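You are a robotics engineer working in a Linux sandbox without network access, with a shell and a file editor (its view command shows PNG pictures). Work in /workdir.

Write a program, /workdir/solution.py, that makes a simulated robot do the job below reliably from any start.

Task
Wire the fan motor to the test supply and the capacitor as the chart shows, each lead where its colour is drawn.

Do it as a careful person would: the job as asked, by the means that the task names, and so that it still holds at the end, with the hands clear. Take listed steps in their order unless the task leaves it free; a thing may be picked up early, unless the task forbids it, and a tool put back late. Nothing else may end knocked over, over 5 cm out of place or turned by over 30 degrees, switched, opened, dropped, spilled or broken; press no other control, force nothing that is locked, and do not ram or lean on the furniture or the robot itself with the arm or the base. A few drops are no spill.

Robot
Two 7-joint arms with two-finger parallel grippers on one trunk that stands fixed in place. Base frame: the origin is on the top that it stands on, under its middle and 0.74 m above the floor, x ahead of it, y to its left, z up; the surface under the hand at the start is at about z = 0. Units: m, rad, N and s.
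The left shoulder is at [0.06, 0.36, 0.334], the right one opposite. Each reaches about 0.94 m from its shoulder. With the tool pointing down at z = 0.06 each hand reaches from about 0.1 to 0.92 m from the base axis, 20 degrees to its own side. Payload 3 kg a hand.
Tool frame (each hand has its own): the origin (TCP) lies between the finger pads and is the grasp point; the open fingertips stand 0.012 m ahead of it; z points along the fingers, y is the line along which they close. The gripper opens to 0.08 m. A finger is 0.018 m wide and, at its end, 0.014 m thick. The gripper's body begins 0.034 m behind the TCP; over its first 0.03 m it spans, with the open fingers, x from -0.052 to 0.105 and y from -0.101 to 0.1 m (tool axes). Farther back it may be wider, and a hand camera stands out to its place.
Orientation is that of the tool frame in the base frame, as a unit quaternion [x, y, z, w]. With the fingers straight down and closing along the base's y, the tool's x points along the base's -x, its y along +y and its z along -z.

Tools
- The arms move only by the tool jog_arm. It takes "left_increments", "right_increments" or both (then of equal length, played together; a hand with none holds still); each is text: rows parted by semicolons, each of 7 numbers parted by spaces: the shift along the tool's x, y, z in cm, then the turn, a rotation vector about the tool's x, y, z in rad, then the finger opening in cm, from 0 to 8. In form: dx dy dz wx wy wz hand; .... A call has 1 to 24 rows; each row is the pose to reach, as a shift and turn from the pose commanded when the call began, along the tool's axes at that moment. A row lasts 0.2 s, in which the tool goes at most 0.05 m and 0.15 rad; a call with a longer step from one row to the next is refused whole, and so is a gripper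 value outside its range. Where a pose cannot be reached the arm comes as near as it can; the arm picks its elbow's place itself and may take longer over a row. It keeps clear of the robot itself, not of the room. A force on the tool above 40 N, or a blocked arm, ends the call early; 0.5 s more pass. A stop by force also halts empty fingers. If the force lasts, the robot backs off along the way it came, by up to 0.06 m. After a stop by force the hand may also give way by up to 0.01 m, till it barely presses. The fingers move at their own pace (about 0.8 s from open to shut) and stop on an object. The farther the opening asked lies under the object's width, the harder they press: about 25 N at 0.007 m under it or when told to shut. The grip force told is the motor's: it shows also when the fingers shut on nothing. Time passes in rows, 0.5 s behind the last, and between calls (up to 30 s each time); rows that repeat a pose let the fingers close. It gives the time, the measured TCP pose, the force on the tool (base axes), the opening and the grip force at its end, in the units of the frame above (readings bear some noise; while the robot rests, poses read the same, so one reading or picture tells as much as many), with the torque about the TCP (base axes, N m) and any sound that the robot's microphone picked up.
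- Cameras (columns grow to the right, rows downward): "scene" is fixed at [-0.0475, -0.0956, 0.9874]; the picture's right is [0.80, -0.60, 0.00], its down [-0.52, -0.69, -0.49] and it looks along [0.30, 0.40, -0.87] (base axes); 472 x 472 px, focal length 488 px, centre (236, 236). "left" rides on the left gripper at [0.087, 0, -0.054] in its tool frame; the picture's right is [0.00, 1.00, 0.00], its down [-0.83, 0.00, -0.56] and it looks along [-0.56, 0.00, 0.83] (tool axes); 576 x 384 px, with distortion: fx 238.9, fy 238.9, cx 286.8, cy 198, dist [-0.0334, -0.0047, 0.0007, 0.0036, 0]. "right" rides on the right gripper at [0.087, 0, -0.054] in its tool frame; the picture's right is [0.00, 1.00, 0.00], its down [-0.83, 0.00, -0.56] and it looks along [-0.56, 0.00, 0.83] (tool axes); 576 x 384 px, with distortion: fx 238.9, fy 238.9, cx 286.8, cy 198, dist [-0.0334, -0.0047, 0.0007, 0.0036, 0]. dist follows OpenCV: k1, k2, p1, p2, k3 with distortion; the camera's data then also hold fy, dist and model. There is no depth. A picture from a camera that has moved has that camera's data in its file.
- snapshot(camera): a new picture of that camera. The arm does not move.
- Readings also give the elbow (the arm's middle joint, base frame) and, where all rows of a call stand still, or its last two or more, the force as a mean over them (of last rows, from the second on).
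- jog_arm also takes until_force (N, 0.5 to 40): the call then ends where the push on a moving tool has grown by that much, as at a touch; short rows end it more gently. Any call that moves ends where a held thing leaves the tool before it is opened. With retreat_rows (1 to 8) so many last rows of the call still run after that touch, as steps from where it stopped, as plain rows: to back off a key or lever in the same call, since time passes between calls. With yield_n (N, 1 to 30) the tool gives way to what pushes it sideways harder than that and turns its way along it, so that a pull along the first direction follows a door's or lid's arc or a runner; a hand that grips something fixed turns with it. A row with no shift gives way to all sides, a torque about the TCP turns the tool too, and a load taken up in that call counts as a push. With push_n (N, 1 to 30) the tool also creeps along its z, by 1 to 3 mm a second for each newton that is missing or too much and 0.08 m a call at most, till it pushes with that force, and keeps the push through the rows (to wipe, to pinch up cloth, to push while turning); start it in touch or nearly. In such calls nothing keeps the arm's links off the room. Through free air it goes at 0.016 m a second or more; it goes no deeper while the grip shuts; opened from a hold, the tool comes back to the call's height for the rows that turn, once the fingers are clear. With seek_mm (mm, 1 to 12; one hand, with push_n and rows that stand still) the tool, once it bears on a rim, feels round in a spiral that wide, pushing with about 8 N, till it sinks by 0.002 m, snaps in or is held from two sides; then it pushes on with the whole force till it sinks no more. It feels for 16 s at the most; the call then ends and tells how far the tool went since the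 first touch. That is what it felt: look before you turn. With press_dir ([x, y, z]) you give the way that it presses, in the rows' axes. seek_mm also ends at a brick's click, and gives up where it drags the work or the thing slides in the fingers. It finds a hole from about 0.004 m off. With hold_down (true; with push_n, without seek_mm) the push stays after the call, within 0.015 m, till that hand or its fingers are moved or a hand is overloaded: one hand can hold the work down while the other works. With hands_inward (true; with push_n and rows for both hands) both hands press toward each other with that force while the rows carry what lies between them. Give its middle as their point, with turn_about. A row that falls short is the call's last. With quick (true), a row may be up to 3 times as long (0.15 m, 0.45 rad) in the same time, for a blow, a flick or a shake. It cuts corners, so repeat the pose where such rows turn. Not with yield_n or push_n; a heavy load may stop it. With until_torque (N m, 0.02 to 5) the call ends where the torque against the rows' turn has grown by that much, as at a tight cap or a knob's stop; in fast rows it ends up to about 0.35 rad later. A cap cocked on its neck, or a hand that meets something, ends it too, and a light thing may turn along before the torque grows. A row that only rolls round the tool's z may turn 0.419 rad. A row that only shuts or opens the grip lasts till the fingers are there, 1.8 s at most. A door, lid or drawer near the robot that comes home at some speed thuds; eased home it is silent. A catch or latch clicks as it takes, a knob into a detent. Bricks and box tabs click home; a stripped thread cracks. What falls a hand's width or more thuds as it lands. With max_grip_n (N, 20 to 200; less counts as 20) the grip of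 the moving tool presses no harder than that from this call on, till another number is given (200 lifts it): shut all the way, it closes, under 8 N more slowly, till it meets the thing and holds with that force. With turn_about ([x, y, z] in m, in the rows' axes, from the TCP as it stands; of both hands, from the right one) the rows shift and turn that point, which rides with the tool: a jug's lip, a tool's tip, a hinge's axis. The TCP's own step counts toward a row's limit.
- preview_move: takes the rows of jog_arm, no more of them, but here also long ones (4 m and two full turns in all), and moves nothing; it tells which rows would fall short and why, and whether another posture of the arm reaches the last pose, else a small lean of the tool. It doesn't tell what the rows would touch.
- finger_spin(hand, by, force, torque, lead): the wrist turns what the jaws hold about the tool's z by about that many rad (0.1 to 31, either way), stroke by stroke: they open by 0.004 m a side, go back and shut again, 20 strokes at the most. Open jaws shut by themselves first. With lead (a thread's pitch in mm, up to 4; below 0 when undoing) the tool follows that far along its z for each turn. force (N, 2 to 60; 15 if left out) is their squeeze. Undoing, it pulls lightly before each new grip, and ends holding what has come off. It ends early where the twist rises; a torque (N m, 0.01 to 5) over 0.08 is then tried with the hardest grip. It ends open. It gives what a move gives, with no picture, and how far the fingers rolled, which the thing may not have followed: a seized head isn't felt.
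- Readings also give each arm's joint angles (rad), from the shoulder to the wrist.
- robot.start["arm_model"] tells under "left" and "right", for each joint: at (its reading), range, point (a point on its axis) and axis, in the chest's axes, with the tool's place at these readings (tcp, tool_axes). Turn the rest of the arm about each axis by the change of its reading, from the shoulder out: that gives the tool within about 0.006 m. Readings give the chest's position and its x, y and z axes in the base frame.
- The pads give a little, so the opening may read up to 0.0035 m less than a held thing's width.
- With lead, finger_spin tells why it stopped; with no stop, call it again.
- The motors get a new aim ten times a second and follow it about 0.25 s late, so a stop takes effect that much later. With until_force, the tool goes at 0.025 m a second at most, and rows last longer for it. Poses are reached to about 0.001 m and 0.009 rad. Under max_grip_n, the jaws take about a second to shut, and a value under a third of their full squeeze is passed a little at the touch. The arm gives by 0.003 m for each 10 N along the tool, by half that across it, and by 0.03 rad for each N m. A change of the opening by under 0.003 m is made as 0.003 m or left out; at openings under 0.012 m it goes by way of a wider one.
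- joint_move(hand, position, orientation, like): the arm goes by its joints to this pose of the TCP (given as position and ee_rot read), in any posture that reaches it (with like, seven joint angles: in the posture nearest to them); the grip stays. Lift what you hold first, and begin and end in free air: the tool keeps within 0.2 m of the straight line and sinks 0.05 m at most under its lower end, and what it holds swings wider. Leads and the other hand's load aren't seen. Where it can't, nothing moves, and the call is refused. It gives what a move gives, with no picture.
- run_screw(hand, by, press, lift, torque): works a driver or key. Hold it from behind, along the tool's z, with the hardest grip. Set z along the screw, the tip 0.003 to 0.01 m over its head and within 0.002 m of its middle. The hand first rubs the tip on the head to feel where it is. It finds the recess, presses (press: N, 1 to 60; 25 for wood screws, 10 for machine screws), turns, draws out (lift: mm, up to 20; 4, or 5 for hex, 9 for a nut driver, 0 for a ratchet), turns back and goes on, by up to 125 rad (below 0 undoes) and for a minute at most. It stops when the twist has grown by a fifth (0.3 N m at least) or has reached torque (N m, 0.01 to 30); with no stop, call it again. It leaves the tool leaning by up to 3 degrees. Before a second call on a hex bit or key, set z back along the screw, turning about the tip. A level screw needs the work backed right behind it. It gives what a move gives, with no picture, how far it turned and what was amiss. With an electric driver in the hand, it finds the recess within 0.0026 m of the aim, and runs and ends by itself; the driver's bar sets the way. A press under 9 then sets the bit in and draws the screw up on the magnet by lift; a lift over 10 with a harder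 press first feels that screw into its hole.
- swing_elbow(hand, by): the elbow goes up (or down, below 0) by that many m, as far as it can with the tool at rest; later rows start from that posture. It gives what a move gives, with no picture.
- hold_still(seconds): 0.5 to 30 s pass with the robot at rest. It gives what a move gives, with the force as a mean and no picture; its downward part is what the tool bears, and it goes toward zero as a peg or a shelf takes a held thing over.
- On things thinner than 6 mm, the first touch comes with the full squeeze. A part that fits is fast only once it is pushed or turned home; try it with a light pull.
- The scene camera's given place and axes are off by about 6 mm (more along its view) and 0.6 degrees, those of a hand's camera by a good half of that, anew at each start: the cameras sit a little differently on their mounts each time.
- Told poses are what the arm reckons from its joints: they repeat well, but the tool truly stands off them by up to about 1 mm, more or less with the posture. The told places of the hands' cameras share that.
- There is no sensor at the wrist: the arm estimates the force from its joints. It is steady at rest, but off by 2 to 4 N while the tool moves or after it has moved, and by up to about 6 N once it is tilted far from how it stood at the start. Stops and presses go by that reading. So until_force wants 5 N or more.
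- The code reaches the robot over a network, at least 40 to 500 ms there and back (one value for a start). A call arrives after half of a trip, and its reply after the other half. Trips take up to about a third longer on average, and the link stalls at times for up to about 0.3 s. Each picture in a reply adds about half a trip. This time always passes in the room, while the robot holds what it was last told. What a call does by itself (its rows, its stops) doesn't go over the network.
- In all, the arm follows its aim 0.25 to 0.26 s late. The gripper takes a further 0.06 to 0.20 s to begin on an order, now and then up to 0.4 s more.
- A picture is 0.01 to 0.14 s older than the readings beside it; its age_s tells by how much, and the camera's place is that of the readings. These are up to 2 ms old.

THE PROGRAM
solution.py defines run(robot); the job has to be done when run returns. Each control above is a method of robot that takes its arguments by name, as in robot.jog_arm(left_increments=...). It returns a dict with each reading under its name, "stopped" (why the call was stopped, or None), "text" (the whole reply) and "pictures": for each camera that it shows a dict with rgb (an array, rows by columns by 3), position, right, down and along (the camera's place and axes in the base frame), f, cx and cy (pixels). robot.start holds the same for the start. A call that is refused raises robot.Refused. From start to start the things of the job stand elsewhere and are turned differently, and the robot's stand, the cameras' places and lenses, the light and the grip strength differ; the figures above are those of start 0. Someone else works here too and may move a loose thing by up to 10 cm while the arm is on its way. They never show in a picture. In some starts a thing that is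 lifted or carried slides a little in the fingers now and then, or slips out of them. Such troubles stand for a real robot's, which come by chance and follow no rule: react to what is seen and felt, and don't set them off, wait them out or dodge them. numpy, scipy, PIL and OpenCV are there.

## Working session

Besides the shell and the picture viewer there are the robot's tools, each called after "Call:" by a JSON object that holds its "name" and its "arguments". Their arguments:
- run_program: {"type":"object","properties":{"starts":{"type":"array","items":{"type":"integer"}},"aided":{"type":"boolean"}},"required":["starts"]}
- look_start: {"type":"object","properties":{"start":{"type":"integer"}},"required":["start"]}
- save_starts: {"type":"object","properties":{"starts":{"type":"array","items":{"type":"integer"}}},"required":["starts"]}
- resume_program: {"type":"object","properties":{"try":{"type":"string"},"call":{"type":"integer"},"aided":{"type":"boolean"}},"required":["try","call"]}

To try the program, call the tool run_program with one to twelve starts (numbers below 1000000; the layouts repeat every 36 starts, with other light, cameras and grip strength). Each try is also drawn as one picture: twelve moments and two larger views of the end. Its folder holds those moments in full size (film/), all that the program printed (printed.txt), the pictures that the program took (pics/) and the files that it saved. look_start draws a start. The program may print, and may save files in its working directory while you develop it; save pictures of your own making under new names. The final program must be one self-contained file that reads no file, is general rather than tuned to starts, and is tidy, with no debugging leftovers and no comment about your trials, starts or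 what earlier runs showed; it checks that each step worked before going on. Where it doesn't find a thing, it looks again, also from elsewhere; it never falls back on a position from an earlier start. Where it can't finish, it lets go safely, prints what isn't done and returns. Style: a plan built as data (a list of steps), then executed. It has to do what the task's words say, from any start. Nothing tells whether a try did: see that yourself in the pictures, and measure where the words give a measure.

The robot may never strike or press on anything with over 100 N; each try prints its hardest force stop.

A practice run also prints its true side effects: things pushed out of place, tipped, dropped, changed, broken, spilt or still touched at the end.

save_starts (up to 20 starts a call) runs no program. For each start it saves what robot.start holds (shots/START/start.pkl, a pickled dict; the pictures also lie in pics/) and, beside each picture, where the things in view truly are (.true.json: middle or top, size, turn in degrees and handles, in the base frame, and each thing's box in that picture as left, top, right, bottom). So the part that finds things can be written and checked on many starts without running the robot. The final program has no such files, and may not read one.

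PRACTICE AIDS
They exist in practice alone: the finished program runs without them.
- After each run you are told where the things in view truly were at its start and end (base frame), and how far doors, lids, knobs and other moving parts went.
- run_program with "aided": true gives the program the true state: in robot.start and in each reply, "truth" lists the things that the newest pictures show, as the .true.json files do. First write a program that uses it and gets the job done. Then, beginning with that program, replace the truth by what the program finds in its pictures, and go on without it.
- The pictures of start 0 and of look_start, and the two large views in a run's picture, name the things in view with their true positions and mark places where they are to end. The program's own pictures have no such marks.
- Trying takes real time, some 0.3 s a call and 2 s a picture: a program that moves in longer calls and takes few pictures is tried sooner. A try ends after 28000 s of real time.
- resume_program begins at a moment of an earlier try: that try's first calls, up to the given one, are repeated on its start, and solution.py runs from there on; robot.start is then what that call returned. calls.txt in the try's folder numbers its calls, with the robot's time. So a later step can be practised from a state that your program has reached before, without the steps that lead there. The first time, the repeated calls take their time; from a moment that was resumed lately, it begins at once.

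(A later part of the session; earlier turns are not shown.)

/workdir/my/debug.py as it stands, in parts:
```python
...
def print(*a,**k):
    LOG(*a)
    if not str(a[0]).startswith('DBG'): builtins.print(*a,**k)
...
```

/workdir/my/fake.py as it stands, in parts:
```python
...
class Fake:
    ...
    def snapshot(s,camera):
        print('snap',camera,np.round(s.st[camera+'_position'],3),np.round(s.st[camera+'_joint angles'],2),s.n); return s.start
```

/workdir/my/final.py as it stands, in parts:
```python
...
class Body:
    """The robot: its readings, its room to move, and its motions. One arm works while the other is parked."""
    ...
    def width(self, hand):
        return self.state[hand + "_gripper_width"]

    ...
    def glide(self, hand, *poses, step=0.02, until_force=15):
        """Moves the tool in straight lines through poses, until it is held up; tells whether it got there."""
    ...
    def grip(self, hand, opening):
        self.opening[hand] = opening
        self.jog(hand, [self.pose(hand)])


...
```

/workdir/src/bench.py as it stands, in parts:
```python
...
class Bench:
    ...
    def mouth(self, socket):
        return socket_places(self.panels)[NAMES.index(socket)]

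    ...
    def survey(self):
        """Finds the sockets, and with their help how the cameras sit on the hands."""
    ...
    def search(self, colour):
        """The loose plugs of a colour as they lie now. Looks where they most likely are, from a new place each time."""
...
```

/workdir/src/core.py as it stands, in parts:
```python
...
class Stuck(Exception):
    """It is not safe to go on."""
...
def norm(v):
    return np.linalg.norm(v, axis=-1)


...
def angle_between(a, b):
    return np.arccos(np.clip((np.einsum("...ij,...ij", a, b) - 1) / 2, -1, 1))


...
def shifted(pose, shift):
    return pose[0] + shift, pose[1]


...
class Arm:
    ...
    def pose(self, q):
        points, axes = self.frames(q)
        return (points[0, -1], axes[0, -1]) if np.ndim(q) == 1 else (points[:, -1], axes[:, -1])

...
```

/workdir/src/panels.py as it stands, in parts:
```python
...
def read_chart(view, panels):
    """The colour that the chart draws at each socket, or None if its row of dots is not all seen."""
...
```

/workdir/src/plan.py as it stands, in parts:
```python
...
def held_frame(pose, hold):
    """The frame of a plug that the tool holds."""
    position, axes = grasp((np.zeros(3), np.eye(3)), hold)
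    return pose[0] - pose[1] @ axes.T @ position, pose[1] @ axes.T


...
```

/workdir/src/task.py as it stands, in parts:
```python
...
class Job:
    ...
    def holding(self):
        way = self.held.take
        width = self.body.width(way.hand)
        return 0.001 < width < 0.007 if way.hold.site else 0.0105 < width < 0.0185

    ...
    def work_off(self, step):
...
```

```bash
cd /workdir; cat > my/e_tilt.py <<'EOF'
for f in ('src/core','src/motion','src/vision','src/leads','src/panels','src/bench','src/plan','src/task','my/debug'): exec(compile(open(f'/workdir/{f}.py').read(),f,'exec'))
import re
def heed(self,reply): self.state=reply
Body.heed=heed
def exp_push(self,socket,way):
    body,hand=self.body,way.hand
    gate,before,home=(shifted(pose,pose[1]@self.offset) for pose in way.poses)
    up=held_frame(home,way.hold)[1][:,2]; side=held_frame(home,way.hold)[1][:,1]
    def tr():
        T=[t for t in body.robot.snapshot(camera=hand)['truth'] if t['name']=='black plug']
        if not T: return None
        t=min(T,key=lambda t:norm(np.array(t['centre'])-body.pose(hand)[0])); return ((np.array(t['centre'])-self.bench.mouth(socket))*1000+[12,0,0]).round(1),t['tilt']
    def say(tag,home):
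        s=body.state; m=re.search(r'first touch: (\[.*?\])',s['text'])
        LOG('   ',tag,((body.pose(hand)[0]-home[0])*1000).round(1),'rot',round(np.degrees(angle_between(body.pose(hand)[1],home[1]))),'SNAP' if 'snap' in s['text'] else '',s[hand+'_ft_force'],m and m.group(1),(s['stopped'] or '')[28:70],tr(),'t',s['time_s'])
        return 'snap' in s['text']
    def press(rows,**o):
        return body.jog(hand,rows,press_dir=(EX@body.pose(hand)[1]).tolist(),**o)
    def insert(home,method,seek):
        before=shifted(home,-(PIN+.007)*EX)
        for rise in (0,.006,-.006):
            body.glide(hand,shifted(before,rise*up),step=.005,until_force=25)
            press([body.pose(hand)]*3,push_n=12,seek_mm=seek)
            if say(f'seek{rise}',home): return True
            m=re.search(r'first touch: \[(.*?),',body.state['text'])
            if m and float(m.group(1))>.002: break
            body.glide(hand,shifted(body.pose(hand),-.005*EX),until_force=30)
        else: return False
        if method=='wiggle':
            for amp in (0,.003,.006,.006):
                p=body.pose(hand); s=-1 if (p[0]-home[0])@up>0 else 1
                try: press([shifted(p,s*amp*np.sin(a)*up) for a in np.linspace(0,2*PI,17)[1:]],push_n=25)
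                except Trouble as e: LOG(e); return False
                if say(f'wig{amp}',home): return True
        if method=='yield':
            for y in (8,5,5):
                p=body.pose(hand)
                try: press([p]*20,push_n=25,yield_n=y)
                except Trouble as e: LOG(e); return False
                if say(f'yield{y}',home): return True
        if method=='line':
            for k in (0,1,2,-2):
                p=body.pose(hand); d=(p[0]-home[0])@up
                if k==0: s=-1 if d>0 else 1
                else: body.glide(hand,shifted(p,(s*.0025*k*(k!=0)-d)*up+.001*EX),step=.002,until_force=25); say(f'side{k}',home)
                press([body.pose(hand)]*8,push_n=27)
                if say(f'line{k}',home): return True
        return False
    body.glide(hand,before,step=.005,until_force=12)
    ok=insert(home,'wiggle',4)
    for method,deg,dz,seek in CASES:
        if ok:
            body.glide(hand,shifted(body.pose(hand),-.001*EX)); home=body.pose(hand)
        body.glide(hand,shifted(body.pose(hand),-.028*EX),step=.004,until_force=38)
        body.glide(hand,shifted(home,-.028*EX),step=.004,until_force=38)
        LOG('CASE',method,deg,dz,seek,'w',body.width(hand),tr())
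        if not self.holding(): break
        R=Rotation.from_rotvec(side*np.radians(deg)).as_matrix()
        bad=(home[0]+dz*.001*up,R@home[1])
        ok=insert(bad,method,seek)
        LOG('RESULT',method,deg,dz,seek,ok)
        if not ok:
            body.glide(hand,shifted(body.pose(hand),-.022*EX),step=.004,until_force=38)
            ok=insert(home,'wiggle',4)
    raise Stuck('done')
Job.push_in=exp_push
CASES=[(m,d,z,4) for m in ('wiggle','yield','line') for d,z in ((11,2.5),(-11,-2.5),(-12,3),(12,-3))]
def run(robot):
    job=Job(robot); b=job.bench
    b.survey(); b.read_chart()
    try: job.work_off(Step(Job.plug_in,'COMMON'))
    except Stuck as e: print(e)
EOF
cp my/e_tilt.py solution.py
```

```text
(no output)
```

Call:
{"name": "run_program", "arguments": {"starts": [3,11], "aided": true}}

```text
start 3: the program ran to its end; ended at 1146 s after 392 calls; force stops 11, the hardest at 66 N; side effects: rt black lead a is still touched; picture: runs/041_start3/film.png
truly, at the start (base frame, m): black patch lead middle [0.034, 0.794, 0.003]; black plug middle [0.057, 0.682, 0.007], turned -156.0 degrees; black plug middle [0.104, 0.704, 0.007], turned -156.0 degrees; red patch lead middle [0.466, 0.865, 0.003]; red plug middle [0.382, 0.788, 0.007], turned 146.0 degrees; red plug middle [0.425, 0.758, 0.007], turned 146.0 degrees; yellow patch lead middle [0.128, 0.006, 0.003]; blue patch lead middle [0.336, 0.007, 0.003]; blue plug middle [0.287, 0.11, 0.007], turned 12.0 degrees; blue plug middle [0.338, 0.121, 0.007], turned 12.0 degrees
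truly, at the end (base frame, m): black patch lead middle [0.132, 0.622, 0.032]; yellow patch lead middle [0.128, 0.006, 0.003]; blue patch lead middle [0.336, 0.007, 0.003]
done

start 11: the program ran to its end; ended at 1179 s after 407 calls; force stops 28, the hardest at 71 N; side effects: rt black lead a is still touched; picture: runs/041_start11/film.png
truly, at the start (base frame, m): black patch lead middle [0.243, 0.85, 0.003]; red patch lead middle [0.392, 0.786, 0.003]; red plug middle [0.393, 0.672, 0.007], turned -166.0 degrees; red plug middle [0.443, 0.684, 0.007], turned -166.0 degrees; yellow patch lead middle [0.107, 0.019, 0.003]; yellow plug middle [0.053, 0.119, 0.007], turned 15.0 degrees; yellow plug middle [0.103, 0.133, 0.007], turned 16.0 degrees; blue patch lead middle [0.295, -0.067, 0.003]; blue plug middle [0.292, 0.047, 0.007], turned -12.0 degrees; blue plug middle [0.343, 0.037, 0.007], turned -12.0 degrees
truly, at the end (base frame, m): black patch lead middle [0.123, 0.565, 0.029]; black plug middle [0.228, 0.5, 0.041], turned -86.0 degrees; yellow patch lead middle [0.107, 0.019, 0.003]; yellow plug middle [0.053, 0.119, 0.007], turned 15.0 degrees; yellow plug middle [0.103, 0.133, 0.007], turned 16.0 degrees; blue patch lead middle [0.295, -0.067, 0.003]; blue plug middle [0.343, 0.037, 0.007], turned -12.0 degrees
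done
```

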